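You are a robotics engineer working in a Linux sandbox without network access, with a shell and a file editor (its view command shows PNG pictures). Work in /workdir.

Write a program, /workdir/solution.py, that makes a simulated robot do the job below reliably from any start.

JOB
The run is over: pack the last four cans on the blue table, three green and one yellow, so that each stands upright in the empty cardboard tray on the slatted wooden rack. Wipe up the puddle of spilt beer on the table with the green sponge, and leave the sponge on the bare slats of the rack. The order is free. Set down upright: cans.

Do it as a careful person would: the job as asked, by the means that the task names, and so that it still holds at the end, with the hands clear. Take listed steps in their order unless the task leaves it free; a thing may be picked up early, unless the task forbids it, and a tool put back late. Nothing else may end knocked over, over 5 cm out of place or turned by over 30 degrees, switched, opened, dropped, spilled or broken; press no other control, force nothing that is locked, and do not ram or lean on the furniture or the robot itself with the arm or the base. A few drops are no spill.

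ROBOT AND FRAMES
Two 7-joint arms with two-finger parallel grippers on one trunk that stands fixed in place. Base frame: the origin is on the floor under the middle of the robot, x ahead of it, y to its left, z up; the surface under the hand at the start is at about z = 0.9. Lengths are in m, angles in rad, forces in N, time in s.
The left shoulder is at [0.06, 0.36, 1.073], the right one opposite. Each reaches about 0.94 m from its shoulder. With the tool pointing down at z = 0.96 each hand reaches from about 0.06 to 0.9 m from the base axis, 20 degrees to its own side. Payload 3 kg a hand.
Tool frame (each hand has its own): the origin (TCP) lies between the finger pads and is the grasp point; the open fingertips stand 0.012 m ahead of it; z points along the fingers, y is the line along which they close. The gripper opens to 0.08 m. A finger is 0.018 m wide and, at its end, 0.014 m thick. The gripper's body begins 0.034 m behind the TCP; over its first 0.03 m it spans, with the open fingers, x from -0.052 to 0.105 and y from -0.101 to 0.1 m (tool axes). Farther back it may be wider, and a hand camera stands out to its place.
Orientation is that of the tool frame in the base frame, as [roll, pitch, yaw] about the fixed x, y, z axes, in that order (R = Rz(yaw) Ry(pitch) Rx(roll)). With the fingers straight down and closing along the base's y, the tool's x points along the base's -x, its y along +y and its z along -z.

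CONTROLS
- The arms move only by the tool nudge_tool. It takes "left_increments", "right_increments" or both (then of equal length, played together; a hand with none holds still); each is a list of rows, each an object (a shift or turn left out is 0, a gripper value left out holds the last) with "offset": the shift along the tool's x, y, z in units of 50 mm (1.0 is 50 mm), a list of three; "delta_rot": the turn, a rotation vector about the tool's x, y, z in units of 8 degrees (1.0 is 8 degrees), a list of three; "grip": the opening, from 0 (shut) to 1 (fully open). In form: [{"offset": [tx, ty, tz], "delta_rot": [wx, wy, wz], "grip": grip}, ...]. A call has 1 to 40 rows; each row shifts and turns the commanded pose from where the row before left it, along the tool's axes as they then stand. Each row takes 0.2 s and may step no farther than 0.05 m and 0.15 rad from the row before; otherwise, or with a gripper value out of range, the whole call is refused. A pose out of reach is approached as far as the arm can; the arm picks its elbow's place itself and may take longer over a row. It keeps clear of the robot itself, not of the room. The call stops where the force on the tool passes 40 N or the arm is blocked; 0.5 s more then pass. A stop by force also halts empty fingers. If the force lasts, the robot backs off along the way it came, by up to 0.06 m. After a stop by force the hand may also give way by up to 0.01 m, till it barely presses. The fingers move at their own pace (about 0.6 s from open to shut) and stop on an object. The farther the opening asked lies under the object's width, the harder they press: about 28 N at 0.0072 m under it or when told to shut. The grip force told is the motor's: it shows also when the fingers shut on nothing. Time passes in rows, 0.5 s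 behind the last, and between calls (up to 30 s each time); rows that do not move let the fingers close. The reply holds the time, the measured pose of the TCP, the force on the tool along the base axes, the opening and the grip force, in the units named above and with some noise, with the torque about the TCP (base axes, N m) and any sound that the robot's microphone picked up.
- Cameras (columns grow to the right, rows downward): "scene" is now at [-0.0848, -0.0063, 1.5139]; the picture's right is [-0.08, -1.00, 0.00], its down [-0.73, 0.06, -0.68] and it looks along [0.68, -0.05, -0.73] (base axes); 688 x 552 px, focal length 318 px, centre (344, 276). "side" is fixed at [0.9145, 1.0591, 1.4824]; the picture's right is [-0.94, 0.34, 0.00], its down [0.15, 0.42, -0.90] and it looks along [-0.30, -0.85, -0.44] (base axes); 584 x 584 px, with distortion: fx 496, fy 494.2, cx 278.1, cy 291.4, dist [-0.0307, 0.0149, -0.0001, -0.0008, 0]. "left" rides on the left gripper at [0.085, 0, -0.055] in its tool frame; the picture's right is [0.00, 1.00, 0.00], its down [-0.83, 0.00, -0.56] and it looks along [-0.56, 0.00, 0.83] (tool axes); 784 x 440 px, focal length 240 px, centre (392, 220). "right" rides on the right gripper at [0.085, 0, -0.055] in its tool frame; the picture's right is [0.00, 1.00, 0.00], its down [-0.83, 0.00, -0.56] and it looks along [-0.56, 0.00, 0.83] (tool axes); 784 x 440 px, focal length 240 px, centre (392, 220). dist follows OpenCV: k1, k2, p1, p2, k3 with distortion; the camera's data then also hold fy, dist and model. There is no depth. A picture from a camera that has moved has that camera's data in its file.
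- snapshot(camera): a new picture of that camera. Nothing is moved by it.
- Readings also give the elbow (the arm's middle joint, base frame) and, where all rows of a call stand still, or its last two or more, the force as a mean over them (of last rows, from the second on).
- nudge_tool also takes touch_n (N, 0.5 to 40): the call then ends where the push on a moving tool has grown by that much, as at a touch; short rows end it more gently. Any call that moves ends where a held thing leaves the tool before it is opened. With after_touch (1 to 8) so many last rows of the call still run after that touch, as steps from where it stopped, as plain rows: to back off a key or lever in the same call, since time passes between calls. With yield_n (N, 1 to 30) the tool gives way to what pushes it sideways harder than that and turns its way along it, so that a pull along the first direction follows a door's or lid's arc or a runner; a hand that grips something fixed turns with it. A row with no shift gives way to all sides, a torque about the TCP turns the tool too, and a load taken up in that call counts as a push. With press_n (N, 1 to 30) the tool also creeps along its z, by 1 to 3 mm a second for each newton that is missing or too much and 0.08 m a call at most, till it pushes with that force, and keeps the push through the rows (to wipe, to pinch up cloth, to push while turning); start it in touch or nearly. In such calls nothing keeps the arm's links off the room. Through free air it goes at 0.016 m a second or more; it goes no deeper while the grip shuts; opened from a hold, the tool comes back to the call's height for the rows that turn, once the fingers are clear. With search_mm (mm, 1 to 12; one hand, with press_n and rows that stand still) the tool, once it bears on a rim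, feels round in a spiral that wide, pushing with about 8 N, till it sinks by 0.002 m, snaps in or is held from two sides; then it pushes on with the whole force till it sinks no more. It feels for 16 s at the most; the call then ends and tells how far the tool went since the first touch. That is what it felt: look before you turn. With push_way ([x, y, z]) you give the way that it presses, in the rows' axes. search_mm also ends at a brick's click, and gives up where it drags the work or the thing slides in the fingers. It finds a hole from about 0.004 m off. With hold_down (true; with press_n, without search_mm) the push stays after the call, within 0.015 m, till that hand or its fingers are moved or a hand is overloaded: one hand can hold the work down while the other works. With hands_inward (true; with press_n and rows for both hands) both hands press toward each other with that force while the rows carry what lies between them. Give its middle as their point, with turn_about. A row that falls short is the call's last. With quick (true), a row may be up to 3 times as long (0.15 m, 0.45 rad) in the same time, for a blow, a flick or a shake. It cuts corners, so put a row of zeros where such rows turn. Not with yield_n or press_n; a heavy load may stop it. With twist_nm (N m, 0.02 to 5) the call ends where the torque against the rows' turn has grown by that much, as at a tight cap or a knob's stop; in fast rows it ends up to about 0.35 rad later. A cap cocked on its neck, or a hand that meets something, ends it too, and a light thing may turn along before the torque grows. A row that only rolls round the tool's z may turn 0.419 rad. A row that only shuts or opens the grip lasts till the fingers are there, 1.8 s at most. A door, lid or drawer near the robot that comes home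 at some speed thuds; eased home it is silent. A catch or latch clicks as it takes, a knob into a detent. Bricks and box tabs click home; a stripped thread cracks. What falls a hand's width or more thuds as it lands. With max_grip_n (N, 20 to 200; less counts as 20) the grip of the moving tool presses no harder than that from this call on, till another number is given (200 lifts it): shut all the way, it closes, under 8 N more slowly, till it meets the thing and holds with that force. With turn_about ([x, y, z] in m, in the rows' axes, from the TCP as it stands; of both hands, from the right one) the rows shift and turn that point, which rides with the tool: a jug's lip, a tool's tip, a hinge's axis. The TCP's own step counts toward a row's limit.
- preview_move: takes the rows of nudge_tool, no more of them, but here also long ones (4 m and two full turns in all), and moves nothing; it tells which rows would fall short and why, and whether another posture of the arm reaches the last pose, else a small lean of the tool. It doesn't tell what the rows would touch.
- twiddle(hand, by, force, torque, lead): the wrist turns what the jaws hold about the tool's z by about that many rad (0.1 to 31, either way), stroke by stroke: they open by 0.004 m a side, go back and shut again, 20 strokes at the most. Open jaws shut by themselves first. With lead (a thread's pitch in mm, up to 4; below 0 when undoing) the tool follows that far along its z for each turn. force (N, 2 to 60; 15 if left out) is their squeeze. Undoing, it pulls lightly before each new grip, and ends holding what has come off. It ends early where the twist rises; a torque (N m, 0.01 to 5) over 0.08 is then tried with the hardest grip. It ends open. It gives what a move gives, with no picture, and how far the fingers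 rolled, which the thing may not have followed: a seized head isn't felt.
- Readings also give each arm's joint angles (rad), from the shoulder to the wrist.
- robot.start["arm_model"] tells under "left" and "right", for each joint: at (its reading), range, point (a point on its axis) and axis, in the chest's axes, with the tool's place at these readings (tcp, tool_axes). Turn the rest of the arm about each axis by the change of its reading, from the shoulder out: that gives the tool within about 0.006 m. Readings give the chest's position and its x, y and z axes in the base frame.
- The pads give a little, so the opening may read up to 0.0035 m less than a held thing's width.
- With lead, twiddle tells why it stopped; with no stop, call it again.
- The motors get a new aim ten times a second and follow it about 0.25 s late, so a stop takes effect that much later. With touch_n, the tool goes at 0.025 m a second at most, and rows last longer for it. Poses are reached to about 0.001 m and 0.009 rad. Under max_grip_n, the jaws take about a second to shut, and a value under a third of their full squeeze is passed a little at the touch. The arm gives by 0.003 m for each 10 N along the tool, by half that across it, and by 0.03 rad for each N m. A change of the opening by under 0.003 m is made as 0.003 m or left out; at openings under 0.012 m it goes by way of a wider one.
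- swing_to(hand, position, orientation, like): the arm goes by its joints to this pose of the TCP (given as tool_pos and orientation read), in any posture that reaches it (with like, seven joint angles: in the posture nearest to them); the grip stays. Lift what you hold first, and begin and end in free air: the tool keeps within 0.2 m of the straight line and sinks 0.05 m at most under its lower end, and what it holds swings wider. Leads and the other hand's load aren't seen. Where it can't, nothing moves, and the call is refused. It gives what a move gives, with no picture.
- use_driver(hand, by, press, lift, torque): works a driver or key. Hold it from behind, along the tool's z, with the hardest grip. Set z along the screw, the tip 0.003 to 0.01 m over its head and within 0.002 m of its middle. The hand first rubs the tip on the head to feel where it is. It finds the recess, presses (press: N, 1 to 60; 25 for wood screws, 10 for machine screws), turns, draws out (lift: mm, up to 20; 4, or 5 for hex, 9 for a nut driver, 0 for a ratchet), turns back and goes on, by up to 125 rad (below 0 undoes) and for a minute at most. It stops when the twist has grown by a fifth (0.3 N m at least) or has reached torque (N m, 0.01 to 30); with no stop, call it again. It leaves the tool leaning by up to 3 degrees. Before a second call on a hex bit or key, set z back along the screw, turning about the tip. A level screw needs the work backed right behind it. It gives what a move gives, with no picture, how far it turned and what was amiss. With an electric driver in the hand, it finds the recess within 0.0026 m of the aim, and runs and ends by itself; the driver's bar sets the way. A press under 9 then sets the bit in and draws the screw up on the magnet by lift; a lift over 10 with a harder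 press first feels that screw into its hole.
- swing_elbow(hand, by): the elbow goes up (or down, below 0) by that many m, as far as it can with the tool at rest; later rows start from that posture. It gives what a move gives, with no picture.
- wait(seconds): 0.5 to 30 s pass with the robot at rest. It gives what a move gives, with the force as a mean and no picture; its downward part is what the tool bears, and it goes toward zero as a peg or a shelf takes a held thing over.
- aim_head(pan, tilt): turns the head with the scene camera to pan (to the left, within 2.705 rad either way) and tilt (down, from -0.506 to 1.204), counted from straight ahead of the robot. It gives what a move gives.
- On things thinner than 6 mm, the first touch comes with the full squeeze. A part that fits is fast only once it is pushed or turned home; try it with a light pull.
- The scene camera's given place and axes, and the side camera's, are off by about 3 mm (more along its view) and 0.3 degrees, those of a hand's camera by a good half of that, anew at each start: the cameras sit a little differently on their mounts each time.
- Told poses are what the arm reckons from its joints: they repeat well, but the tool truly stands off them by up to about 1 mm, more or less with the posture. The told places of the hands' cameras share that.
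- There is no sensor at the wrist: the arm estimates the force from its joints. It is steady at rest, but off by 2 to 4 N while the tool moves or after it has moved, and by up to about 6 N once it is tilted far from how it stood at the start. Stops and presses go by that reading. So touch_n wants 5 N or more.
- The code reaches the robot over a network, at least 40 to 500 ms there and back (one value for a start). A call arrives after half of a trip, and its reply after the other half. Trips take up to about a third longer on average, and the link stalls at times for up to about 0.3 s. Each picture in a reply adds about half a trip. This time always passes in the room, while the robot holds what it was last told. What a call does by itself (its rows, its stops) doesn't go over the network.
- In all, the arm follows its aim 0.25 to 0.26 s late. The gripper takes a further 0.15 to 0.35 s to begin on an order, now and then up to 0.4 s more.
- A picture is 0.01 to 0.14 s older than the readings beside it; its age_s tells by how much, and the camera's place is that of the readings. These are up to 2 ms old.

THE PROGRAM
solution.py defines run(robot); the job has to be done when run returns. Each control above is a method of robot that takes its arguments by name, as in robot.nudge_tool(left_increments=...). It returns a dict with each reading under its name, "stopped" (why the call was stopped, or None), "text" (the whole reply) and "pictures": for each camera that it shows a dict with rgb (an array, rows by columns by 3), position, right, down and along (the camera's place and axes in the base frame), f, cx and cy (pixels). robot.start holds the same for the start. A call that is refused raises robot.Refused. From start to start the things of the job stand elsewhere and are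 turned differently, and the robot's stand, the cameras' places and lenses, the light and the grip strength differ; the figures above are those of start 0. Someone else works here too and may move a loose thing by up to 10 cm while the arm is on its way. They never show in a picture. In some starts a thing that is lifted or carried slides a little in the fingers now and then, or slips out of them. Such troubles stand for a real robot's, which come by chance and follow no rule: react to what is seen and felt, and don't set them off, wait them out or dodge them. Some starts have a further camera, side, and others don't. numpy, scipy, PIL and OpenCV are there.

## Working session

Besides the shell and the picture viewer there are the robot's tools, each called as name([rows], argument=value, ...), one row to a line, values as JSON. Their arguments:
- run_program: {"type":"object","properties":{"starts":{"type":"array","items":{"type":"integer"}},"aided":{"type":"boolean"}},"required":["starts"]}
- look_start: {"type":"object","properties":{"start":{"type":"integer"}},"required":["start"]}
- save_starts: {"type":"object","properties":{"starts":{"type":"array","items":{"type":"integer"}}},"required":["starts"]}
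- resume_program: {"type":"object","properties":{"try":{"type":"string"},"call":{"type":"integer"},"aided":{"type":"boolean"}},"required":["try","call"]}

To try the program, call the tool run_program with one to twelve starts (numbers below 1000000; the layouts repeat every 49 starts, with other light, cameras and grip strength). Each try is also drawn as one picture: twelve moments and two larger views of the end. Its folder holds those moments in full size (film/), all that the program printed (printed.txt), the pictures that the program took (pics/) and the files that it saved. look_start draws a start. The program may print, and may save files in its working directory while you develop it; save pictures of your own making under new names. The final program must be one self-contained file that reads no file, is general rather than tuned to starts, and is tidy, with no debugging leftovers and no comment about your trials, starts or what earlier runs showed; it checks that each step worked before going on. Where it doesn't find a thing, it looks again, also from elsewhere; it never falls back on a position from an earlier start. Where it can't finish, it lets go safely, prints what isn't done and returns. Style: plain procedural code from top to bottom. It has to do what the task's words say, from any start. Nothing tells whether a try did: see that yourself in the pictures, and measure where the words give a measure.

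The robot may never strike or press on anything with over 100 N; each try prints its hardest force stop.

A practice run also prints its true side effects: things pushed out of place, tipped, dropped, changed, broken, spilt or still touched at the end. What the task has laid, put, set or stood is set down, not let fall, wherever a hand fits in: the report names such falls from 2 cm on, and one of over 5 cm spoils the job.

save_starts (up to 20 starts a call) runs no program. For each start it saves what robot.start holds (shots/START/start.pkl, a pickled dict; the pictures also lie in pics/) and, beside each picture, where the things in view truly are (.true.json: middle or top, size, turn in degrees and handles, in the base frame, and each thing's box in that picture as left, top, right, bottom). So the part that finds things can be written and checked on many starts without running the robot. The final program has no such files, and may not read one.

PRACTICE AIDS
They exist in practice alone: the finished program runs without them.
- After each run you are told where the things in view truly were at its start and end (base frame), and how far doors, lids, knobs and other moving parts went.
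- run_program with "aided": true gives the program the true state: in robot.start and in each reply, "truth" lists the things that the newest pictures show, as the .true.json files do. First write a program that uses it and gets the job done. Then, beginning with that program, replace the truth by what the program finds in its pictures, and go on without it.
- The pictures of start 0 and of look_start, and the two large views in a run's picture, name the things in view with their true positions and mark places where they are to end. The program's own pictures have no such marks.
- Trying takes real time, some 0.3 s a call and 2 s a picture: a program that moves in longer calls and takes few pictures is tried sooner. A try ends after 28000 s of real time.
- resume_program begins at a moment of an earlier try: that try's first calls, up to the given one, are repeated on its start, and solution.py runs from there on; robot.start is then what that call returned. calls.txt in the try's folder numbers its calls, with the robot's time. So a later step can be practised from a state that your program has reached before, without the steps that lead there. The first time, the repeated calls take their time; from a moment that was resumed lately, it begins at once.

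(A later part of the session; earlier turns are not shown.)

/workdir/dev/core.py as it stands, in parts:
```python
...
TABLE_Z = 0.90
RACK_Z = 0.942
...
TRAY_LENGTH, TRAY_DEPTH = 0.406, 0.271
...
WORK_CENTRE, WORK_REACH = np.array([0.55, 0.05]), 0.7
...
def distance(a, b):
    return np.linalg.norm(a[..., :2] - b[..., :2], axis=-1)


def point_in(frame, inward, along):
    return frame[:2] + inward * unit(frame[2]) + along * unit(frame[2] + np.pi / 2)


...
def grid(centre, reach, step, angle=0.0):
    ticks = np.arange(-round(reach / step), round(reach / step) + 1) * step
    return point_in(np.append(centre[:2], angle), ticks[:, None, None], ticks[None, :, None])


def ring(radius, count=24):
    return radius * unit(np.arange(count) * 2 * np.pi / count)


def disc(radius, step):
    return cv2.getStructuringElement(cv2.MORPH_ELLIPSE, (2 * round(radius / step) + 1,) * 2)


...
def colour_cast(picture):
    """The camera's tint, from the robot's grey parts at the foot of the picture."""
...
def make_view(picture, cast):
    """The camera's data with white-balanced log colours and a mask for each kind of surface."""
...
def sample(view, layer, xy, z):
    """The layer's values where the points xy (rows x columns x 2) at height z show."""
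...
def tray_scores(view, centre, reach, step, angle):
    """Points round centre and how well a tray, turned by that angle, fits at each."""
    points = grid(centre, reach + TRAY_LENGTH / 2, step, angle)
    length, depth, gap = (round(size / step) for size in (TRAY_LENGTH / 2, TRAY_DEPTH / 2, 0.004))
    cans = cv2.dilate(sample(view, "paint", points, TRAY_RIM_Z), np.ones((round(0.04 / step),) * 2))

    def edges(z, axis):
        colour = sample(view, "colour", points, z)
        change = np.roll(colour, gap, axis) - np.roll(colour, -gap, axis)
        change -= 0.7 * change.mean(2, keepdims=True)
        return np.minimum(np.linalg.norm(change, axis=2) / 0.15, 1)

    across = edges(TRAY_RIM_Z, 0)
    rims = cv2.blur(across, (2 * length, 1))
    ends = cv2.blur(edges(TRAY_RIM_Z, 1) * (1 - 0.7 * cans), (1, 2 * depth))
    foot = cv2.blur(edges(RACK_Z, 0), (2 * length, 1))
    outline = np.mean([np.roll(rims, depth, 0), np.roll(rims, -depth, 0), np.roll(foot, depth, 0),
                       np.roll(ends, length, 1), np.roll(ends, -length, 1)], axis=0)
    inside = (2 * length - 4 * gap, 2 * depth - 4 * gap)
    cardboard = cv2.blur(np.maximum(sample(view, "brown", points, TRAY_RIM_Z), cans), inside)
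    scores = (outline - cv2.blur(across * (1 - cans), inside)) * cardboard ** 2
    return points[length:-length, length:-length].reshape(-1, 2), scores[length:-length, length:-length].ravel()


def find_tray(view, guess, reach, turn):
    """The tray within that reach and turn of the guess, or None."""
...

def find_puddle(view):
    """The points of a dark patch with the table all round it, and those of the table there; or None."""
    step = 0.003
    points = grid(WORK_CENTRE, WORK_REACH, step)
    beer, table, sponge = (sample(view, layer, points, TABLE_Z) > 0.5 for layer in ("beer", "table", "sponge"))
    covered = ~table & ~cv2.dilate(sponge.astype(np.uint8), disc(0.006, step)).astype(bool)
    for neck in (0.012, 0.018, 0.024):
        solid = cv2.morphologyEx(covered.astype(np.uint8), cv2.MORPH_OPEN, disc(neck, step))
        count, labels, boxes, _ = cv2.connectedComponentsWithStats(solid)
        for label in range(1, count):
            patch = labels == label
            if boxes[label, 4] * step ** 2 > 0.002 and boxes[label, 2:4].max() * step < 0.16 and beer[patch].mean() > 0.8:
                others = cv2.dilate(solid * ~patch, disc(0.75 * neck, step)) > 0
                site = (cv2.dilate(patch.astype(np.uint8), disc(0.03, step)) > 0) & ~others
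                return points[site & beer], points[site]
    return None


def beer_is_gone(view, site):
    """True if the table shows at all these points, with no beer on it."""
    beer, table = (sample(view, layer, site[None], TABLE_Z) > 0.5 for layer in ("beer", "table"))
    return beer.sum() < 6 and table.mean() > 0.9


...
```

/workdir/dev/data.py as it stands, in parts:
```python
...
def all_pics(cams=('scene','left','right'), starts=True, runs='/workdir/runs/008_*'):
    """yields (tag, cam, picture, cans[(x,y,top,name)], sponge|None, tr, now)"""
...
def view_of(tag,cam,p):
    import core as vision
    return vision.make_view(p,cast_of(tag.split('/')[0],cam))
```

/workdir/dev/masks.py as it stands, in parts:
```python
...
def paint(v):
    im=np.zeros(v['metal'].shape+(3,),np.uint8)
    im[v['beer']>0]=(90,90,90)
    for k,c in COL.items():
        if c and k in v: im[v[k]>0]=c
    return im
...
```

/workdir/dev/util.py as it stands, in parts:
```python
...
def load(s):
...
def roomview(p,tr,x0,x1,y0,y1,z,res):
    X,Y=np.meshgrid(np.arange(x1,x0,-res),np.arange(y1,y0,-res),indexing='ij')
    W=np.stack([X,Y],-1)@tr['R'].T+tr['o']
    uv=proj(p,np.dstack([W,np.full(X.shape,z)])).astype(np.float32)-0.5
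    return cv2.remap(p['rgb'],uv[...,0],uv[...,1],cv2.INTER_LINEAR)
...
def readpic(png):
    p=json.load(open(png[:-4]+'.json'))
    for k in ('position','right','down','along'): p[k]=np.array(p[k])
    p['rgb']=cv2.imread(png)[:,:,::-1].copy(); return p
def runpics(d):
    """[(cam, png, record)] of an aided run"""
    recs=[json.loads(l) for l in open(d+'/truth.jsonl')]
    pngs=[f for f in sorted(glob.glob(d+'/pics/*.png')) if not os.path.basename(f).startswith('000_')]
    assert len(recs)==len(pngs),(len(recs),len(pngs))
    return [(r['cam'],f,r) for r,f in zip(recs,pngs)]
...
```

```bash
cd /workdir; ls runs/011_start1/pics | head -50; cat dev/tile.py dev/data.py dev/util.py dev/masks.py; python - <<'E'
import json
for l in open('runs/011_start1/truth.jsonl'):
    d=json.loads(l); print(d['cam'],d['tag'],d['now']['left_tool_pos'],d['now']['left_orientation'],[(t['name'],t['centre'],t.get('tilt')) for t in d['truth'] if t['name'].endswith(' can') and (t.get('tilt') or 0)>20])
E
```

```text
000_left.json
000_left.png
000_right.json
000_right.png
000_scene.json
000_scene.png
000_side.json
000_side.png
004_scene.json
004_scene.png
023_left.json
023_left.png
026_left.json
026_left.png
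028_left.json
028_left.png
031_left.json
031_left.png
033_left.json
033_left.png
037_scene.json
037_scene.png
047_left.json
047_left.png
079_left.json
079_left.png
082_left.json
082_left.png
084_left.json
084_left.png
086_left.json
086_left.png
089_left.json
089_left.png
092_scene.json
092_scene.png
102_left.json
102_left.png
import sys,cv2,numpy as np,os
out=sys.argv[1]; n=int(sys.argv[2]); W=int(sys.argv[3]); ims=[]
for f in sys.argv[4:]:
    im=cv2.imread(f)
    if 'scene' in f and im.shape[0]==552: im=im[70:456]
    H=int(W*440/784)
    k=min(W/im.shape[1],H/im.shape[0]); im=cv2.resize(im,None,fx=k,fy=k,interpolation=cv2.INTER_AREA if k<1 else cv2.INTER_CUBIC)
    c=np.zeros((H,W,3),np.uint8); c[:min(H,im.shape[0]),:min(W,im.shape[1])]=im[:H,:W]
    cv2.putText(c,os.path.basename(f)[:-4],(4,16),0,0.5,(0,255,255),1); ims.append(c)
while len(ims)%n: ims.append(ims[0]*0)
cv2.imwrite(out,np.vstack([np.hstack(ims[i:i+n]) for i in range(0,len(ims),n)]))
from util import *
def all_pics(cams=('scene','left','right'), starts=True, runs='/workdir/runs/008_*'):
    """yields (tag, cam, picture, cans[(x,y,top,name)], sponge|None, tr, now)"""
    if starts:
        for s in range(49):
            st,tr=load(s)
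            for cam in cams:
                cans=[(*c,1.057,n) for c,n in zip(tr['cans'],tr['names'])]
                p={k:(np.array(v) if isinstance(v,list) else v) for k,v in st['pictures'][cam].items()}
                yield f's{s}',cam,p,cans,tr['sponge'],tr,None
    for d in sorted(glob.glob(runs)):
        s=int(d.split('start')[-1]); _,tr=load(s%49)
        for cam,f,r in runpics(d):
            if cam not in cams: continue
            cans=[(*t['centre'][:2],t['foot_top_z'][1],t['name']) for t in r['truth'] if t['name'].endswith(' can')]
            sp=[t for t in r['truth'] if t['name']=='sponge']
            yield f[14:-4].replace('/pics',''),cam,readpic(f),cans,(sp[0] if sp else None),tr,r['now']
import functools
@functools.lru_cache(None)
def cast_of(tag,cam):
    import core as vision
    f=f'/workdir/shots/{tag[1:]}/pics/000_{cam}.png' if tag[0]=='s' else f"/workdir/runs/{tag.split('/')[0]}/pics/000_{cam}.png"
    return vision.colour_cast(readpic(f))
def view_of(tag,cam,p):
    import core as vision
    return vision.make_view(p,cast_of(tag.split('/')[0],cam))
import pickle, json, numpy as np, cv2
def load(s):
    st=pickle.load(open(f'/workdir/shots/{s}/start.pkl','rb'))
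    T={}
    for cam in ['scene','left','right','side']:
        try: t=json.load(open(f'/workdir/shots/{s}/pics/000_{cam}.true.json'))['things']
        except Exception: continue
        for x in t: T[(x['name'],tuple(x.get('centre',x.get('top'))))]=x
    T=list(T.values())
    rack=[t for t in T if t['name']=='slatted rack'][0]
    a=np.radians(rack['yaw']+90); R=np.array([[np.cos(a),-np.sin(a)],[np.sin(a),np.cos(a)]])
    o=np.array(rack['top'][:2])-R@np.array([0.88,0.095])
    tr=dict(R=R,o=o,ang=a,things=T,cans=[np.array(t['centre'][:2]) for t in T if t['name'].endswith(' can')],
            names=[t['name'] for t in T if t['name'].endswith(' can')],
            sponge=[t for t in T if t['name']=='sponge'][0],tray=o+R@np.array([0.812,-0.121]),tray_ang=a+np.radians(1))
    return st,tr
def proj(p,P):
    d=np.asarray(P,float)-p['position']; z=d@p['along']
    return np.stack([p['cx']+p['f']*(d@p['right'])/z,p['cy']+p['f']*(d@p['down'])/z],-1)
def roomview(p,tr,x0,x1,y0,y1,z,res):
    X,Y=np.meshgrid(np.arange(x1,x0,-res),np.arange(y1,y0,-res),indexing='ij')
    W=np.stack([X,Y],-1)@tr['R'].T+tr['o']
    uv=proj(p,np.dstack([W,np.full(X.shape,z)])).astype(np.float32)-0.5
    return cv2.remap(p['rgb'],uv[...,0],uv[...,1],cv2.INTER_LINEAR)
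def grid(ims,n,path):
    ims=list(ims)
    while len(ims)%n: ims.append(ims[0]*0)
    cv2.imwrite(path,np.vstack([np.hstack(ims[i:i+n]) for i in range(0,len(ims),n)])[:,:,::-1])
import glob, os
def readpic(png):
    p=json.load(open(png[:-4]+'.json'))
    for k in ('position','right','down','along'): p[k]=np.array(p[k])
    p['rgb']=cv2.imread(png)[:,:,::-1].copy(); return p
def runpics(d):
    """[(cam, png, record)] of an aided run"""
    recs=[json.loads(l) for l in open(d+'/truth.jsonl')]
    pngs=[f for f in sorted(glob.glob(d+'/pics/*.png')) if not os.path.basename(f).startswith('000_')]
    assert len(recs)==len(pngs),(len(recs),len(pngs))
    return [(r['cam'],f,r) for r,f in zip(recs,pngs)]
def sample(p,P):
    uv=np.round(proj(p,P)-0.5).astype(int); h,w=p['rgb'].shape[:2]
    ok=(uv[:,0]>=0)&(uv[:,0]<w)&(uv[:,1]>=0)&(uv[:,1]<h)
    return p['rgb'][uv[ok,1],uv[ok,0]].astype(float)
import sys
from data import *
from core import *
import util
COL=dict(table=(90,130,255),brown=(170,100,30),metal=(220,220,220),beer=None,paint=(255,0,255),sponge=(0,160,0))
def paint(v):
    im=np.zeros(v['metal'].shape+(3,),np.uint8)
    im[v['beer']>0]=(90,90,90)
    for k,c in COL.items():
        if c and k in v: im[v[k]>0]=c
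    return im
if __name__=='__main__':
    ims=[]
    for f in sys.argv[1:]:
        p=readpic(f); cam=f[:-4].split('_')[-1]; v=make_view(p,colour_cast(readpic(os.path.dirname(f)+f'/000_{cam}.png')))
        a,b=p['rgb'],paint(v)
        if cam=='scene': a,b=[cv2.resize(x[120:400,120:570],(784,488),interpolation=cv2.INTER_NEAREST)[:440] for x in (a,b)]
        ims+=[a,b]
    util.grid(ims,2,'a.png')
scene  [0.3799, 0.5202, 1.3] [3.14, 0.005, 1.573] []
left lean [0.4801, 0.2795, 1.0141] [3.141, -0.796, -1.569] [('pilsner can', [0.484, 0.22, 0.933], 90)]
left mid [0.4794, 0.2197, 1.0302] [-3.141, 0.005, 1.569] [('pilsner can', [0.484, 0.22, 0.933], 90)]
left end [0.48, 0.2996, 0.9994] [3.141, 0.009, 1.571] [('pilsner can', [0.484, 0.22, 0.933], 90)]
left mid [0.4802, 0.2194, 1.0294] [3.138, 0.007, -1.569] [('pilsner can', [0.484, 0.22, 0.933], 90)]
left end [0.4808, 0.1398, 1.0001] [-3.136, 0.0, -1.569] [('pilsner can', [0.484, 0.22, 0.933], 90)]
scene  [0.3806, 0.5207, 1.2997] [3.14, -0.003, 1.567] [('pilsner can', [0.484, 0.22, 0.933], 90)]
left stood [0.4802, 0.1086, 1.1372] [-3.14, 0.771, -1.573] [('pilsner can', [0.48, 0.204, 0.933], 90)]
left lean [0.4822, 0.1647, 1.0089] [-3.09, -0.81, 1.545] [('dark ale can', [0.483, 0.22, 0.933], 90), ('pilsner can', [0.567, 0.206, 0.933], 90)]
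left mid [0.4795, 0.2191, 1.0306] [3.14, 0.0, -1.571] [('dark ale can', [0.483, 0.22, 0.933], 90), ('pilsner can', [0.567, 0.206, 0.933], 90)]
left end [0.4798, 0.1397, 0.9998] [3.14, 0.002, -1.573] [('dark ale can', [0.483, 0.22, 0.933], 90), ('pilsner can', [0.567, 0.206, 0.933], 90)]
left mid [0.48, 0.2205, 1.0293] [3.138, 0.005, 1.574] [('dark ale can', [0.483, 0.22, 0.933], 90), ('pilsner can', [0.567, 0.206, 0.933], 90)]
left end [0.4809, 0.3007, 1.0003] [3.138, 0.0, 1.567] [('dark ale can', [0.483, 0.22, 0.933], 90), ('pilsner can', [0.567, 0.206, 0.933], 90)]
scene  [0.3804, 0.5193, 1.3001] [-3.141, 0.0, 1.575] [('dark ale can', [0.483, 0.22, 0.933], 90), ('pilsner can', [0.567, 0.206, 0.933], 90)]
left stood [0.481, 0.3316, 1.1369] [3.14, 0.773, 1.571] [('pilsner can', [0.567, 0.209, 0.933], 90)]
```

```bash
cd /workdir/runs/011_start1/pics; python ../../../dev/tile.py /workdir/dev/a.png 2 784 026_left.png 028_left.png 031_left.png 033_left.png 082_left.png 084_left.png 086_left.png 089_left.png
```

```text
(no output)
```

View /workdir/dev/a.png

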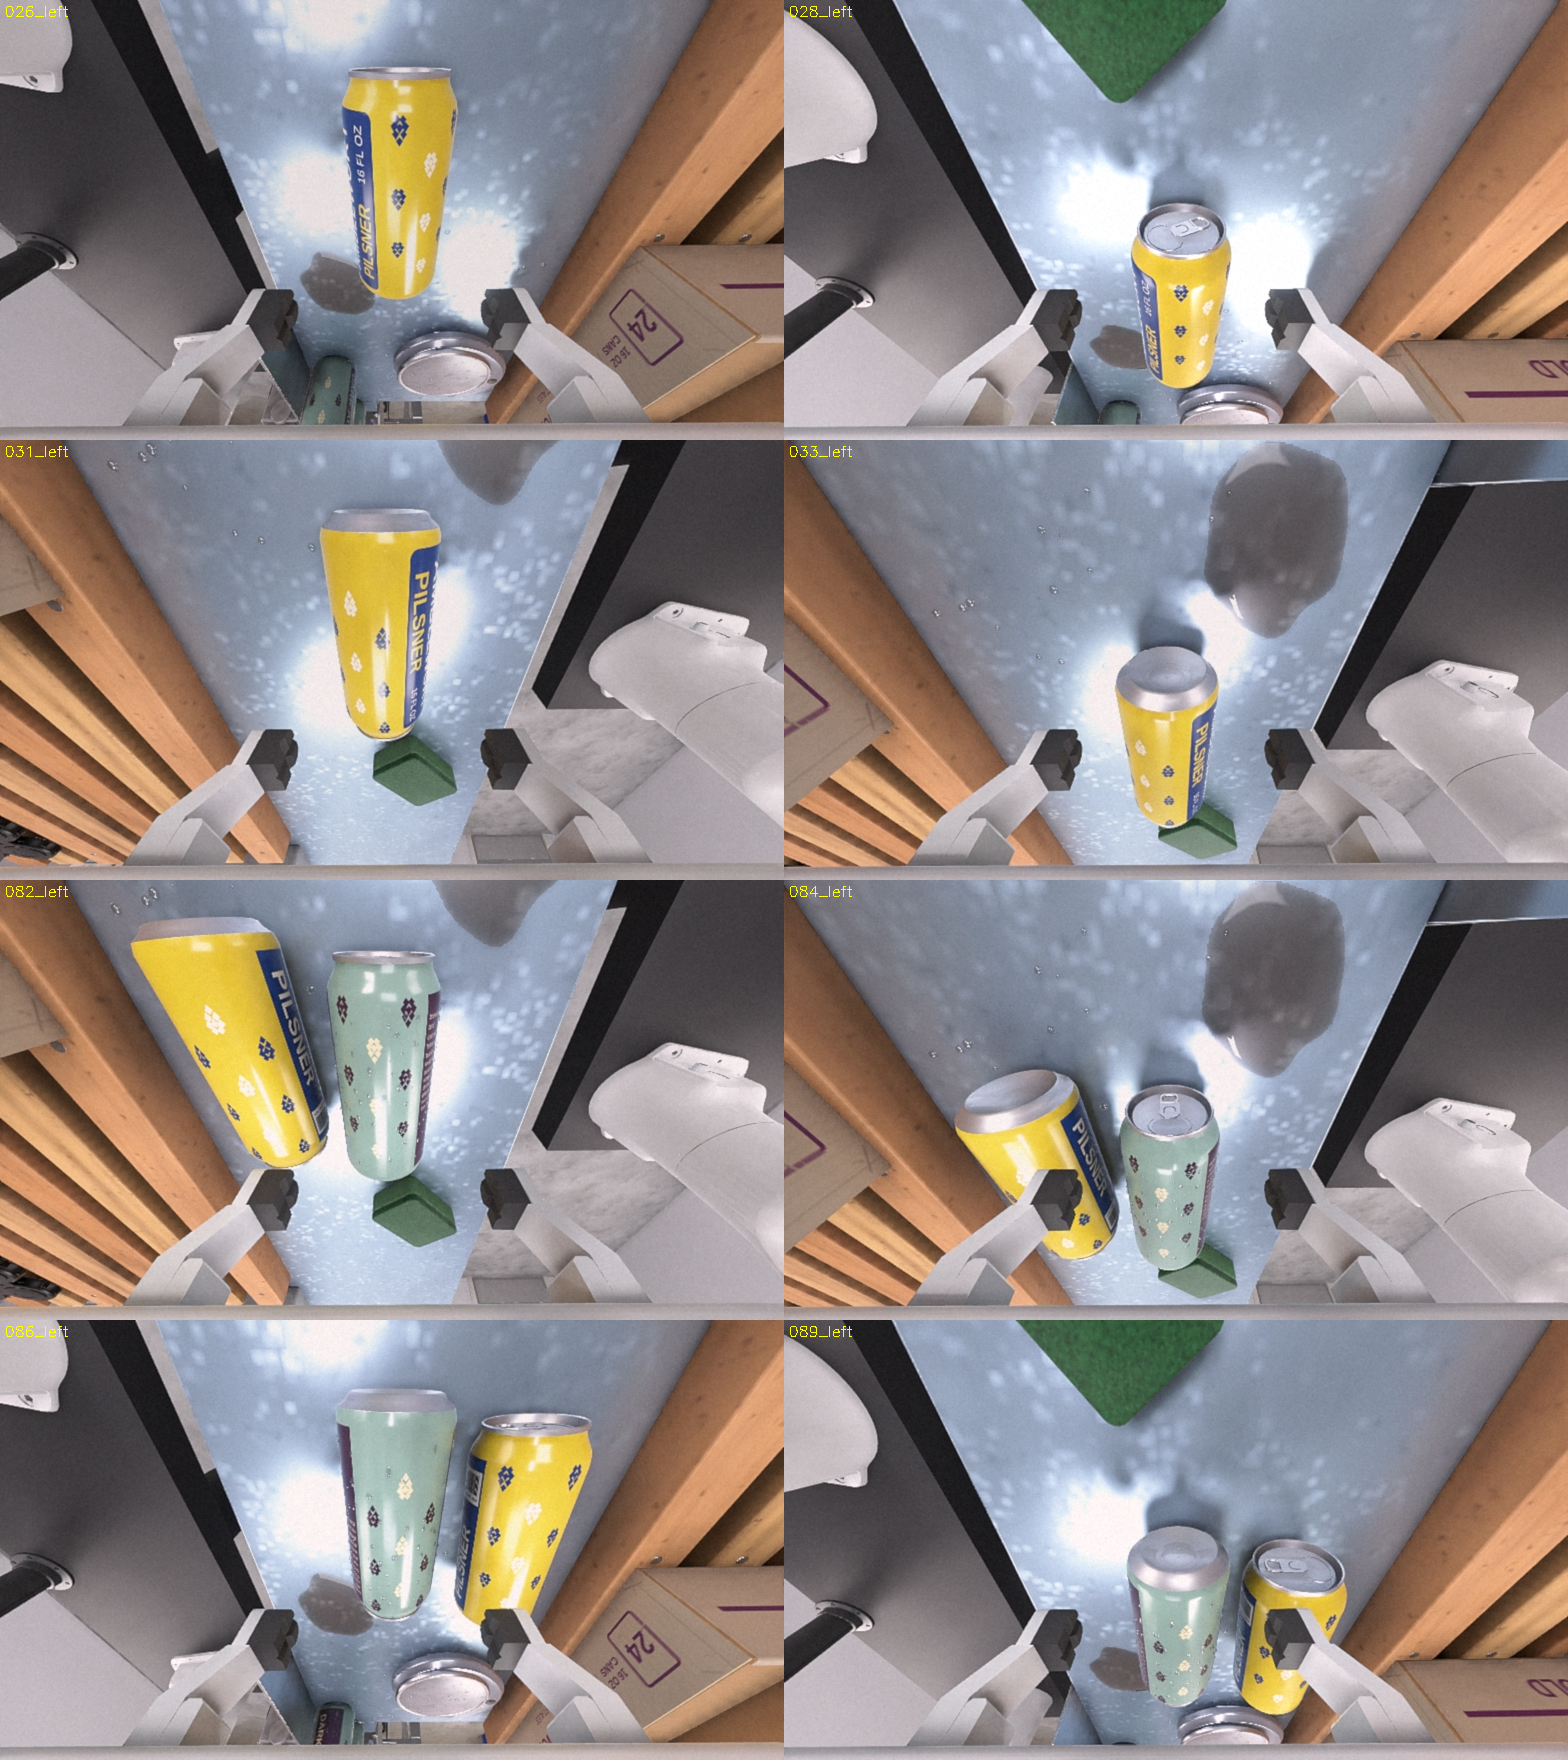

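```bash
cd /workdir/dev; python - <<'E'
from util import *
import matplotlib; 
E
python - <<'E'
import sys; sys.path.insert(0,'/workdir/dev')
from util import *
st,tr=load(0)
for t in tr['things']: print(t['name'], t.get('centre',t.get('top')), t.get('size'), t.get('yaw'))
im=np.full((900,1400,3),255,np.uint8)
def px(p): return (int((0.75-p[1])*1000), int((1.05-p[0])*1000))
for s in range(49):
    st,tr=load(s)
    for c,n in zip(tr['cans'],tr['names']):
        p=tr['R'].T@(c-tr['o']); cv2.circle(im,px(p),33,(0,160,0) if n[0]=='d' else (0,180,220),1)
    p=tr['R'].T@(np.array(tr['sponge']['centre'][:2])-tr['o']); cv2.circle(im,px(p),5,(255,0,0),-1)
for x in np.arange(0.2,1.05,0.1): cv2.putText(im,f'{x:.1f}',(0,px((x,0))[1]),0,0.5,(0,0,0)); cv2.line(im,px((x,.75)),px((x,-.65)),(220,220,220))
for y in np.arange(-0.6,0.75,0.1): cv2.putText(im,f'{y:.1f}',(px((0,y))[0],890),0,0.5,(0,0,0)); cv2.line(im,px((1.05,y)),px((.15,y)),(220,220,220))
cv2.rectangle(im,px((.812-.135,-.121-.203)),px((.812+.135,-.121+.203)),(0,80,160),2); cv2.circle(im,px((.566,-.18)),60,(90,90,90),2)
cv2.imwrite('/workdir/dev/m1.png',cv2.resize(im,None,fx=.7,fy=.7,interpolation=cv2.INTER_AREA))
E
```

```text
dark ale can [0.38, -0.16, 0.978] [0.066, 0.066, 0.157] -65.0
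empty tray [0.812, -0.121, 0.945] [0.398, 0.268] -89.0
dark ale can [0.386, -0.279, 0.978] [0.066, 0.066, 0.157] 5.0
dark ale can [0.398, -0.35, 0.978] [0.066, 0.066, 0.157] 38.0
pilsner can [0.531, 0.236, 0.978] [0.066, 0.066, 0.157] -155.0
sponge [0.461, 0.354, 0.916] None None
slatted rack [0.88, 0.095, 0.942] [0.88, 0.42] -90.0
can tab [0.536, 0.226, 1.054] None None
can tab [0.378, -0.271, 1.054] None None
can tab [0.39, -0.356, 1.054] None None
can tab [0.374, -0.151, 1.054] None None
scale power key [0.576, -0.246, 0.924] None None
scale zero key [0.63, -0.198, 0.924] None None
digital scale [0.566, -0.18, 0.917] [0.151, 0.177, 0.034] 41.0
empty tray [0.812, -0.121, 0.979] [0.414, 0.276, 0.074] -89.0Traceback (most recent call last):
  File "<stdin>", line 2, in <module>
ModuleNotFoundError: No module named 'matplotlib'
```

View /workdir/dev/m1.png

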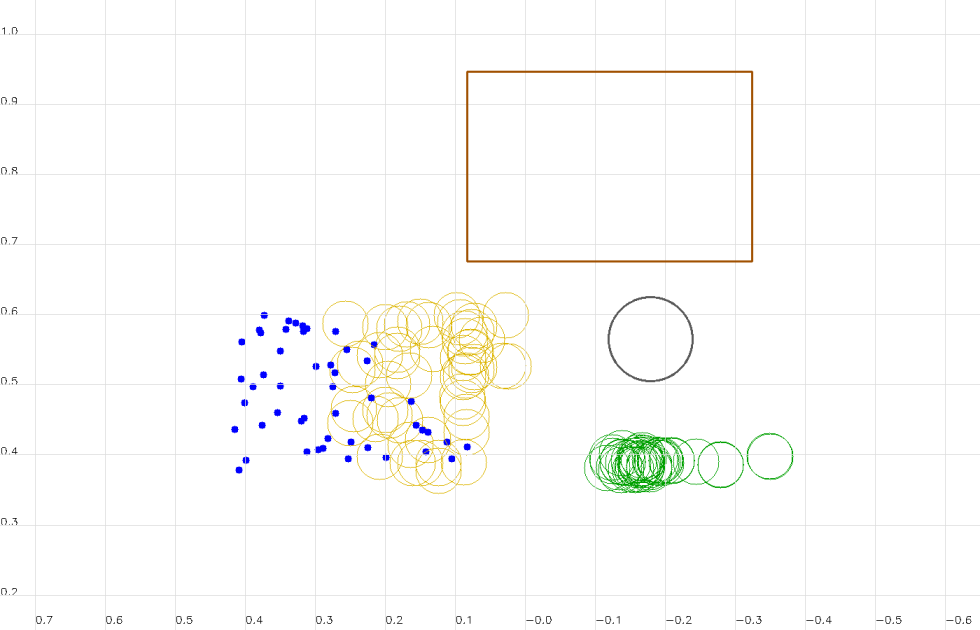

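View /workdir/start0/pics/000_side.png

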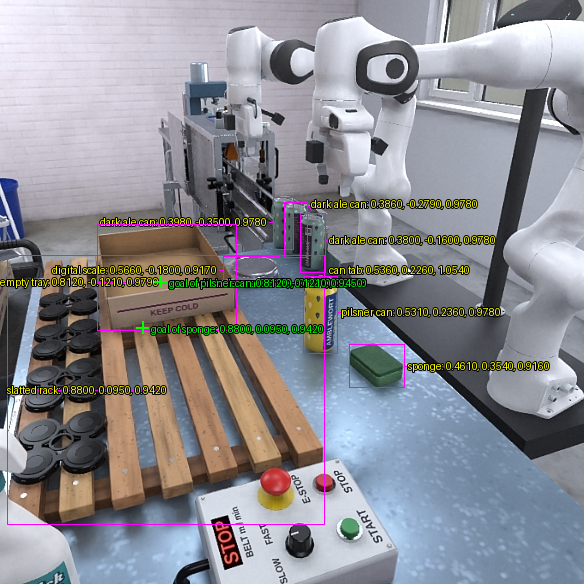

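View /workdir/runs/011_start1/pics/004_scene.png

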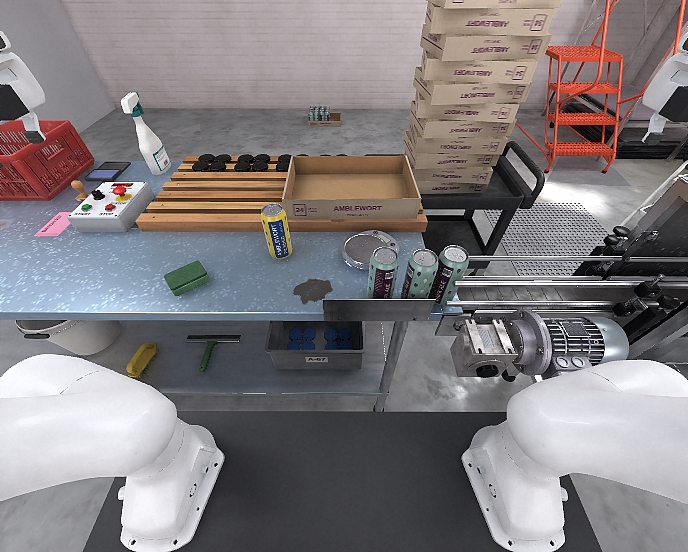

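```bash
cd /workdir/dev; ls ../runs/009_start81/pics/*.png | tail -22 | xargs -n1 basename | tr '\n' ' '; cat > pv.py <<'E'
import sys
from data import *
from core import *
import util
ims=[]
for f in sys.argv[1:]:
    p=readpic(f); cam=f[:-4].split('_')[-1]; s=int(f.split('start')[-1].split('/')[0]); _,tr=load(s%49)
    v=make_view(p,colour_cast(readpic(os.path.dirname(f)+f'/000_{cam}.png')))
    a=roomview(p,tr,.28,.56,-.2,.12,.9,.001)
    from masks import paint
    q=dict(p); q['rgb']=paint(v); b=roomview(q,tr,.28,.56,-.2,.12,.9,.001)
    ims+=[a,b]
util.grid(ims,4,'a.png')
E
python pv.py ../runs/009_start81/pics/085_scene.png ../runs/009_start51/pics/$(ls ../runs/009_start51/pics | grep scene.png | tail -4 | head -1) ../runs/009_start85/pics/$(ls ../runs/009_start85/pics | grep scene.png | head -3 | tail -1) ../runs/011_start1/pics/092_scene.png
```

```text
029_scene.png 031_right.png 047_scene.png 048_scene.png 050_right.png 066_scene.png 067_scene.png 069_left.png 084_scene.png 085_scene.png 086_scene.png 087_left.png 088_right.png 090_scene.png 093_scene.png 096_right.png 100_left.png 104_right.png 106_scene.png 107_scene.png 109_left.png 122_scene.png 
```

View /workdir/dev/a.png

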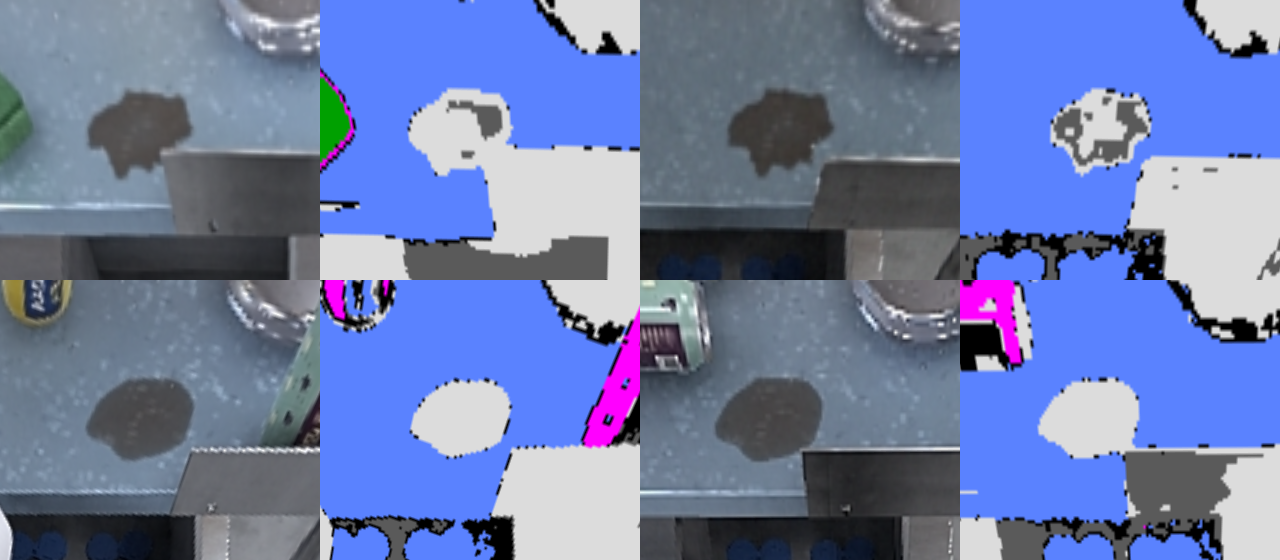

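```bash
cd /workdir/dev; python - <<'E'
import re
s=open('core.py').read()
a=s.index('def find_puddle(view):'); b=s.index('def beer_is_gone')
s=s[:a]+'''def find_puddle(view):
    """The points of a dark patch with the table round it, and these with the clear table next to them; or None."""
    step = 0.003
    points = grid(WORK_CENTRE, WORK_REACH, step)
    beer, table = (sample(view, layer, points, TABLE_Z) for layer in ("beer", "table"))
    core, band = disc(0.036, step), disc(0.078, step) - np.pad(disc(0.06, step), 6)
    scores = cv2.filter2D(beer, -1, core / core.sum()) * cv2.filter2D(table, -1, band / band.sum())
    if scores.max() < 0.4:
        return None
    radii = np.arange(step, 0.075, step)[:, None]
    rays = points.reshape(-1, 2)[scores.argmax()] + radii[..., None] * ring(1.0, 72)
    clear = sample(view, "table", rays, TABLE_Z) > 0.5
    bounded = cv2.erode(clear.any(0).astype(np.uint8), np.ones((5, 1))).ravel() > 0
    edges = radii[clear.argmax(0), 0]
    wet = radii < np.where(bounded, edges, np.median(edges[bounded]))
    return rays[wet], rays[bounded & (wet | (cv2.erode(clear.astype(np.uint8), np.ones((5, 5))) > 0))]


'''+s[b:]
open('core.py','w').write(s)
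E
cat > ev_pud.py <<'E'
from data import *
from core import *
import core
res=[]
def score(view):
    step = 0.003
    points = grid(WORK_CENTRE, WORK_REACH, step)
    beer, table = (sample(view, layer, points, TABLE_Z) for layer in ("beer", "table"))
    c, band = disc(0.036, step), disc(0.078, step) - np.pad(disc(0.06, step), 6)
    s=cv2.filter2D(beer, -1, c / c.sum()) * cv2.filter2D(table, -1, band / band.sum())
    return points,s
import sys
for cams in (('scene',),('left','right')):
  tp=[];fp=[];ex=[]
  for tag,cam,p,cans,sp,tr,nw in all_pics(cams,runs='/workdir/runs/00[89]_*'):
    v=view_of(tag,cam,p); pts,s=score(v); P=tr['o']+tr['R']@np.array([.422,-.019]); near=distance(pts,P)<0.04
    tp.append((round(float(s[near].max()),2),tag+cam[0])); far=distance(pts,P)>0.08; q=pts[far][s[far].argmax()]; fp.append((round(float(s[far].max()),2),tag+cam[0],np.round(tr['R'].T@(q-tr['o']),2).tolist()))
    if s[near].max()>0.4 and s[near].max()>=s.max():
        w,site=find_puddle(v); w=(w-tr['o'])@tr['R']; ex.append([*w.min(0),*w.max(0)])
  tp.sort(); fp.sort(reverse=True); print(cams,len(tp)); print(tp[:45] if cams[0]=='scene' else ''); print(fp[:10]); print(np.round(np.percentile(ex,[0,10,50,90,100],axis=0),3),len(ex))
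E
python ev_pud.py
```

```text
('scene',) 181
[(0.0, '009_start85/183_scenes'), (0.0, '009_start85/184_scenes'), (0.0, '009_start85/185_scenes'), (0.0, '009_start85/205_scenes'), (0.0, '009_start85/209_scenes'), (0.02, '009_start85/212_scenes'), (0.07, '008_start9/121_scenes'), (0.07, '008_start9/129_scenes'), (0.08, '008_start33/127_scenes'), (0.09, '008_start15/133_scenes'), (0.09, '008_start15/141_scenes'), (0.09, '008_start3/120_scenes'), (0.09, '008_start33/119_scenes'), (0.1, '008_start3/128_scenes'), (0.11, '008_start19/118_scenes'), (0.11, '008_start19/126_scenes'), (0.13, '009_start51/126_scenes'), (0.13, '009_start51/127_scenes'), (0.14, '008_start27/120_scenes'), (0.15, '008_start27/128_scenes'), (0.17, '008_start24/119_scenes'), (0.18, '008_start1/121_scenes'), (0.18, '008_start1/129_scenes'), (0.18, '008_start24/127_scenes'), (0.31, '009_start85/224_scenes'), (0.67, 's17s'), (0.75, '008_start3/004_scenes'), (0.76, 's37s'), (0.76, 's3s'), (0.79, '008_start3/029_scenes'), (0.8, '009_start85/117_scenes'), (0.8, '009_start85/132_scenes'), (0.8, '009_start85/145_scenes'), (0.8, '009_start85/150_scenes'), (0.8, '009_start85/162_scenes'), (0.8, 's25s'), (0.8, 's30s'), (0.81, '009_start85/084_scenes'), (0.81, '009_start85/085_scenes'), (0.81, '009_start85/090_scenes'), (0.81, '009_start85/096_scenes'), (0.81, '009_start85/097_scenes'), (0.81, '009_start85/103_scenes'), (0.81, '009_start85/104_scenes'), (0.81, '009_start85/110_scenes')]
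[(0.67, '008_start1/129_scenes', [0.36, -0.08]), (0.65, '008_start1/121_scenes', [0.36, -0.08]), (0.62, '008_start19/118_scenes', [0.36, -0.09]), (0.61, '008_start19/126_scenes', [0.36, -0.09]), (0.6, '008_start27/120_scenes', [0.35, -0.09]), (0.6, '008_start1/079_scenes', [0.36, -0.1]), (0.59, 's5s', [0.35, -0.12]), (0.59, '008_start3/128_scenes', [0.35, -0.09]), (0.59, '008_start3/120_scenes', [0.36, -0.09]), (0.59, '008_start27/128_scenes', [0.34, -0.08])]
[[ 0.371 -0.08   0.452  0.022]
 [ 0.374 -0.073  0.458  0.027]
 [ 0.382 -0.07   0.463  0.031]
 [ 0.385 -0.063  0.471  0.037]
 [ 0.389 -0.057  0.474  0.048]] 156
('left', 'right') 454

[(0.79, '008_start27/050_rightr', [0.54, -0.01]), (0.77, '008_start24/025_leftl', [0.52, 0.16]), (0.75, '008_start27/025_leftl', [0.53, 0.15]), (0.73, '008_start1/025_leftl', [0.43, 0.12]), (0.72, '008_start3/050_leftl', [0.43, 0.11]), (0.72, '008_start15/113_rightr', [0.5, -0.03]), (0.71, '008_start33/097_leftl', [0.5, -0.02]), (0.7, '008_start9/075_rightr', [0.55, 0.08]), (0.68, '008_start3/035_leftl', [0.38, -0.13]), (0.67, '008_start1/050_rightr', [0.5, -0.03])]
[[ 0.356 -0.096  0.447 -0.018]
 [ 0.373 -0.072  0.455  0.02 ]
 [ 0.379 -0.068  0.459  0.031]
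 [ 0.385 -0.059  0.464  0.038]
 [ 0.409 -0.044  0.494  0.042]] 151
```

```bash
cd /workdir/dev; python - <<'E'
s=open('core.py').read()
s=s.replace('''    if scores.max() < 0.4:
        return None
    radii''','''    radii''').replace('''    edges = radii[clear.argmax(0), 0]
''','''    if scores.max() < 0.6 or bounded.mean() < 0.62:
        return None
    edges = radii[clear.argmax(0), 0]
''')
open('core.py','w').write(s)
E
cat > ev_pud.py <<'E'
from data import *
from core import *
def info(view):
    step = 0.003
    points = grid(WORK_CENTRE, WORK_REACH, step)
    beer, table = (sample(view, layer, points, TABLE_Z) for layer in ("beer", "table"))
    core, band = disc(0.036, step), disc(0.078, step) - np.pad(disc(0.06, step), 6)
    scores = cv2.filter2D(beer, -1, core / core.sum()) * cv2.filter2D(table, -1, band / band.sum())
    radii = np.arange(step, 0.075, step)[:, None]
    c=points.reshape(-1, 2)[scores.argmax()]
    rays = c + radii[..., None] * ring(1.0, 72)
    clear = sample(view, "table", rays, TABLE_Z) > 0.5
    bounded = cv2.erode(clear.any(0).astype(np.uint8), np.ones((5, 1))).ravel() > 0
    return c,round(float(scores.max()),2),round(float(bounded.mean()),2)
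for cams in (('scene',),('left','right')):
  tp=[];fp=[]
  for tag,cam,p,cans,sp,tr,nw in all_pics(cams,runs='/workdir/runs/00[89]_*'):
    if cam!='scene' and p['position'][2]<1.27: continue
    v=view_of(tag,cam,p); c,s,b=info(v); q=tr['R'].T@(c-tr['o'])
    (tp if np.hypot(*(q-[.422,-.019]))<0.04 else fp).append((b,s,tag+cam[0],np.round(q,2).tolist()))
  tp.sort(); print(cams,len(tp),tp[:8]); print('FP',sorted([f for f in fp if f[1]>0.45],reverse=True)[:8])
E
python ev_pud.py
```

```text
('scene',) 156 [(0.74, 0.67, 's17s', [0.42, -0.02]), (0.79, 0.76, 's37s', [0.42, -0.01]), (0.79, 0.8, 's30s', [0.42, -0.03]), (0.82, 0.85, '009_start81/029_scenes', [0.43, -0.02]), (0.82, 0.85, '009_start81/047_scenes', [0.43, -0.02]), (0.82, 0.85, '009_start81/085_scenes', [0.43, -0.02]), (0.82, 0.85, '009_start81/086_scenes', [0.43, -0.02]), (0.83, 0.8, 's25s', [0.42, -0.01])]
FP [(0.67, 0.6, '008_start27/120_scenes', [0.35, -0.09]), (0.67, 0.59, '008_start27/128_scenes', [0.34, -0.08]), (0.64, 0.59, '008_start3/120_scenes', [0.36, -0.09]), (0.62, 0.67, '008_start1/129_scenes', [0.36, -0.08]), (0.6, 0.65, '008_start1/121_scenes', [0.36, -0.08]), (0.6, 0.59, '008_start3/128_scenes', [0.35, -0.09]), (0.6, 0.58, '008_start33/119_scenes', [0.36, -0.09]), (0.58, 0.62, '008_start19/118_scenes', [0.36, -0.09])]
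('left', 'right') 80 [(0.5, 0.48, '008_start19/030_rightr', [0.42, -0.01]), (0.6, 0.42, '009_start81/100_leftl', [0.43, -0.02]), (0.6, 0.57, '008_start15/095_rightr', [0.42, -0.02]), (0.64, 0.6, '008_start15/118_rightr', [0.42, -0.02]), (0.65, 0.6, '008_start19/102_rightr', [0.42, -0.02]), (0.65, 0.6, '008_start27/104_rightr', [0.42, -0.01]), (0.67, 0.62, '008_start15/046_rightr', [0.42, -0.02]), (0.68, 0.61, '008_start1/081_rightr', [0.42, -0.02])]
FP [(0.79, 0.52, '009_start85/215_leftl', [0.58, 0.16]), (0.53, 0.55, 's31r', [0.55, -0.13]), (0.51, 0.55, 's25r', [0.54, -0.13]), (0.51, 0.55, 's13r', [0.54, -0.14]), (0.5, 0.53, '008_start9/081_rightr', [0.3, 0.56]), (0.5, 0.52, '008_start9/031_rightr', [0.3, 0.56]), (0.5, 0.48, 's43r', [0.55, -0.13]), (0.49, 0.52, '008_start9/131_rightr', [0.3, 0.56])]
```

```bash
cd /workdir/dev; cat > ev_tr3.py <<'E'
from data import *
from core import *
import util
ims=[]
for d in ('009_start51','009_start81','009_start85'):
    s=int(d.split('start')[-1]); _,tr=load(s%49)
    cam,f,r=[x for x in runpics('/workdir/runs/'+d) if x[0]!='scene'][0]
    p=readpic(f); v=view_of(d,cam,p)
    t=find_tray(v,np.append(tr['tray'],tr['tray_ang']),0.08,0.15); print(d,np.round(tr['R'].T@(t[:2]-tr['o']),4),round(t[2]-tr['ang'],3), np.round(tr['R'].T@(p['position'][:2]-tr['o']),3),p['position'][2])
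    for z in (1.016,):
        a=roomview(p,tr,.64,.98,-.36,.12,z,.001).copy()
        T=np.array([.812,-.121,np.radians(1)])
        c=np.array([point_in(T,i*TRAY_DEPTH/2,j*TRAY_LENGTH/2) for i,j in ((1,1),(1,-1),(-1,-1),(-1,1))])
        for q in c: cv2.drawMarker(a,(int(round((.12-q[1])*1000)),int(round((.98-q[0])*1000))),(255,0,0),cv2.MARKER_CROSS,14,1)
        ims.append(a)
util.grid(ims,3,'m1.png')
E
python ev_tr3.py
```

```text
009_start51 [ 0.805  -0.1251] 0.007 [ 0.73  -0.153] 1.3914
009_start81 [ 0.8119 -0.118 ] 0.017 [ 0.669 -0.064] 1.3918
009_start85 [ 0.8069 -0.1181] 0.017 [ 0.732 -0.082] 1.3921
```

View /workdir/dev/m1.png

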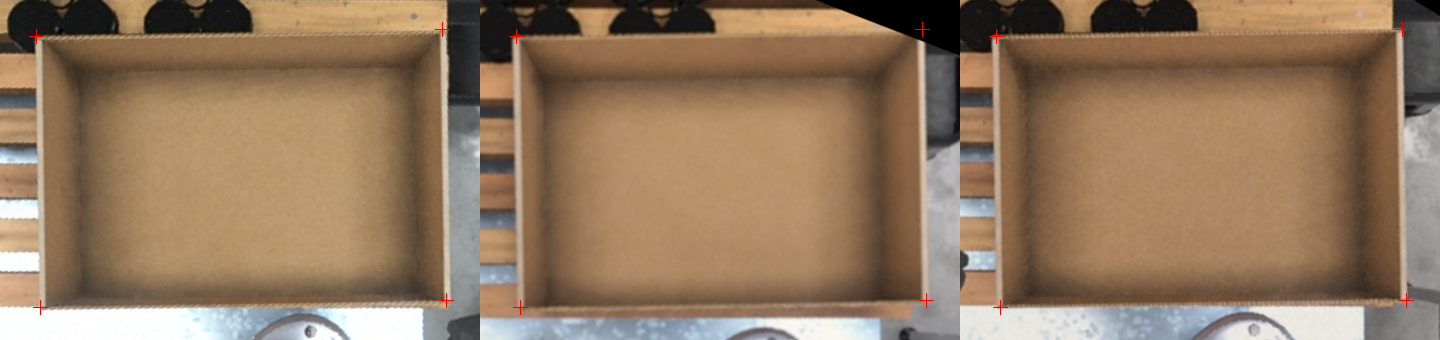

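```bash
cd /workdir/dev; python - <<'E'
s=open('core.py').read()
s=s.replace("if scores.max() < 0.6 or bounded.mean() < 0.62:","if scores.max() * bounded.mean() < 0.45:")
old=s[s.index("    foot = cv2.blur(edges(RACK_Z, 0)"):s.index("    inside = (2 * length - 4 * gap")]
new='''    lines = [np.roll(rims, depth, 0), np.roll(rims, -depth, 0), np.roll(ends, length, 1), np.roll(ends, -length, 1)]
    if view["along"][2] > -0.9:  # a slanting view also shows the foot of the near wall
        lines.append(np.roll(cv2.blur(edges(RACK_Z, 0), (2 * length, 1)), depth, 0))
'''
s=s.replace(old,new).replace("scores = (outline - cv2.blur","scores = (np.mean(lines, axis=0) - cv2.blur")
open('core.py','w').write(s)
E
python ev_tr3.py; sed -n 1,400p ../runs/009_start85/log.txt | tail -52 | cut -c1-200
```

```text
009_start51 [ 0.8101 -0.126 ] 0.007 [ 0.73  -0.153] 1.3914
009_start81 [ 0.8119 -0.118 ] 0.007 [ 0.669 -0.064] 1.3918
009_start85 [ 0.8099 -0.118 ] 0.017 [ 0.732 -0.082] 1.3921
[289.4] #173 left 4  [0.3075, 0.3417, 1.0197] F [0.9, 0.5, 0.1] w 0.0267 14.1  
[290.9] #174 left 12  [0.3225, 0.8313, 0.9987] F [0.5, 1.6, 0.2] w 0.0267 14.0  
[294.0] #175 left 4 {'touch_n': 8} [0.3249, 0.8315, 0.9829] F [1.3, 1.2, 0.7] w 0.0267 14.5  
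[295.5] #176 left 13 {'touch_n': 5} [0.3247, 0.8305, 0.962] F [0.8, 1.7, 3.7] w 0.0267 14.8 STOP stopped in row 11 (left hand): the force on the tool changed by as much as was asked; the commanded pos
[298.4] lower_till_touch -> -0.0010
[298.4] #177 left 1  [0.3246, 0.8305, 0.9618] F [1.0, 2.3, 1.0] w 0.08 0.0  
[300.2] #178 left 7  [0.3246, 0.8299, 1.1695] F [0.7, 0.3, 0.5] w 0.08 0.1  
[302.3] #179 left 8  [0.3794, 0.5214, 1.2985] F [1.1, 2.6, -1.2] w 0.08 0.0  
[305.3] #180 snapshot scene
[305.3] find_sponges -> ()
[305.3] find_sponges -> ()
[305.3] find_sponge -> None
[305.3] #181 snapshot left
[305.3] find_sponges -> ()
[305.3] find_sponges -> ()
[305.3] find_sponge -> None
[305.3] #182 snapshot right
[305.3] find_sponges -> ()
[305.3] find_sponges -> ()
[305.3] find_sponge -> None
[305.3] #183 aim_head 
[305.3] #184 snapshot scene
[305.3] #185 aim_head 
[309.8] find_sponges -> ()
[309.8] find_sponges -> ()
[309.8] find_sponge -> None
[309.8] #186 aim_head 
[309.8] #187 snapshot scene
[309.8] #188 aim_head 
[313.1] find_sponges -> ()
[313.1] find_sponges -> ()
[313.1] find_sponge -> None
[313.1] #189 left 14  [0.4064, 0.2851, 1.301] F [1.1, -0.3, 0.0] w 0.08 0.1  
[317.5] #190 snapshot left
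[317.5] #191 left 14  [0.3812, 0.5187, 1.3006] F [3.2, 0.3, 0.4] w 0.08 0.1  
[321.4] find_sponges -> ()
[321.4] find_sponges -> ()
[321.4] find_sponge -> None
[321.4] #192 left 9  [0.3534, 0.551, 1.2996] F [3.3, -0.7, -0.2] w 0.08 0.1  
[324.0] #193 snapshot left
[324.0] #194 left 9  [0.3797, 0.5201, 1.3007] F [2.4, 3.0, 0.1] w 0.08 0.0  
[326.8] find_sponges -> ()
[326.8] find_sponges -> ()
[326.8] find_sponge -> None
[326.8] #195 right 16  [0.4667, -0.1565, 1.3] F [-0.7, 0.3, 1.3] w 0.08 0.1  
[330.8] #196 snapshot right
[330.8] #197 right 16  [0.3793, -0.5209, 1.2974] F [0.6, 1.3, 0.6] w 0.08 0.0  
[335.0] find_sponges -> ()
[335.0] find_sponges -> ()
[335.0] find_sponge -> None
[335.0] #198 snapshot scene
[335.0] beer_is_gone -> False
```

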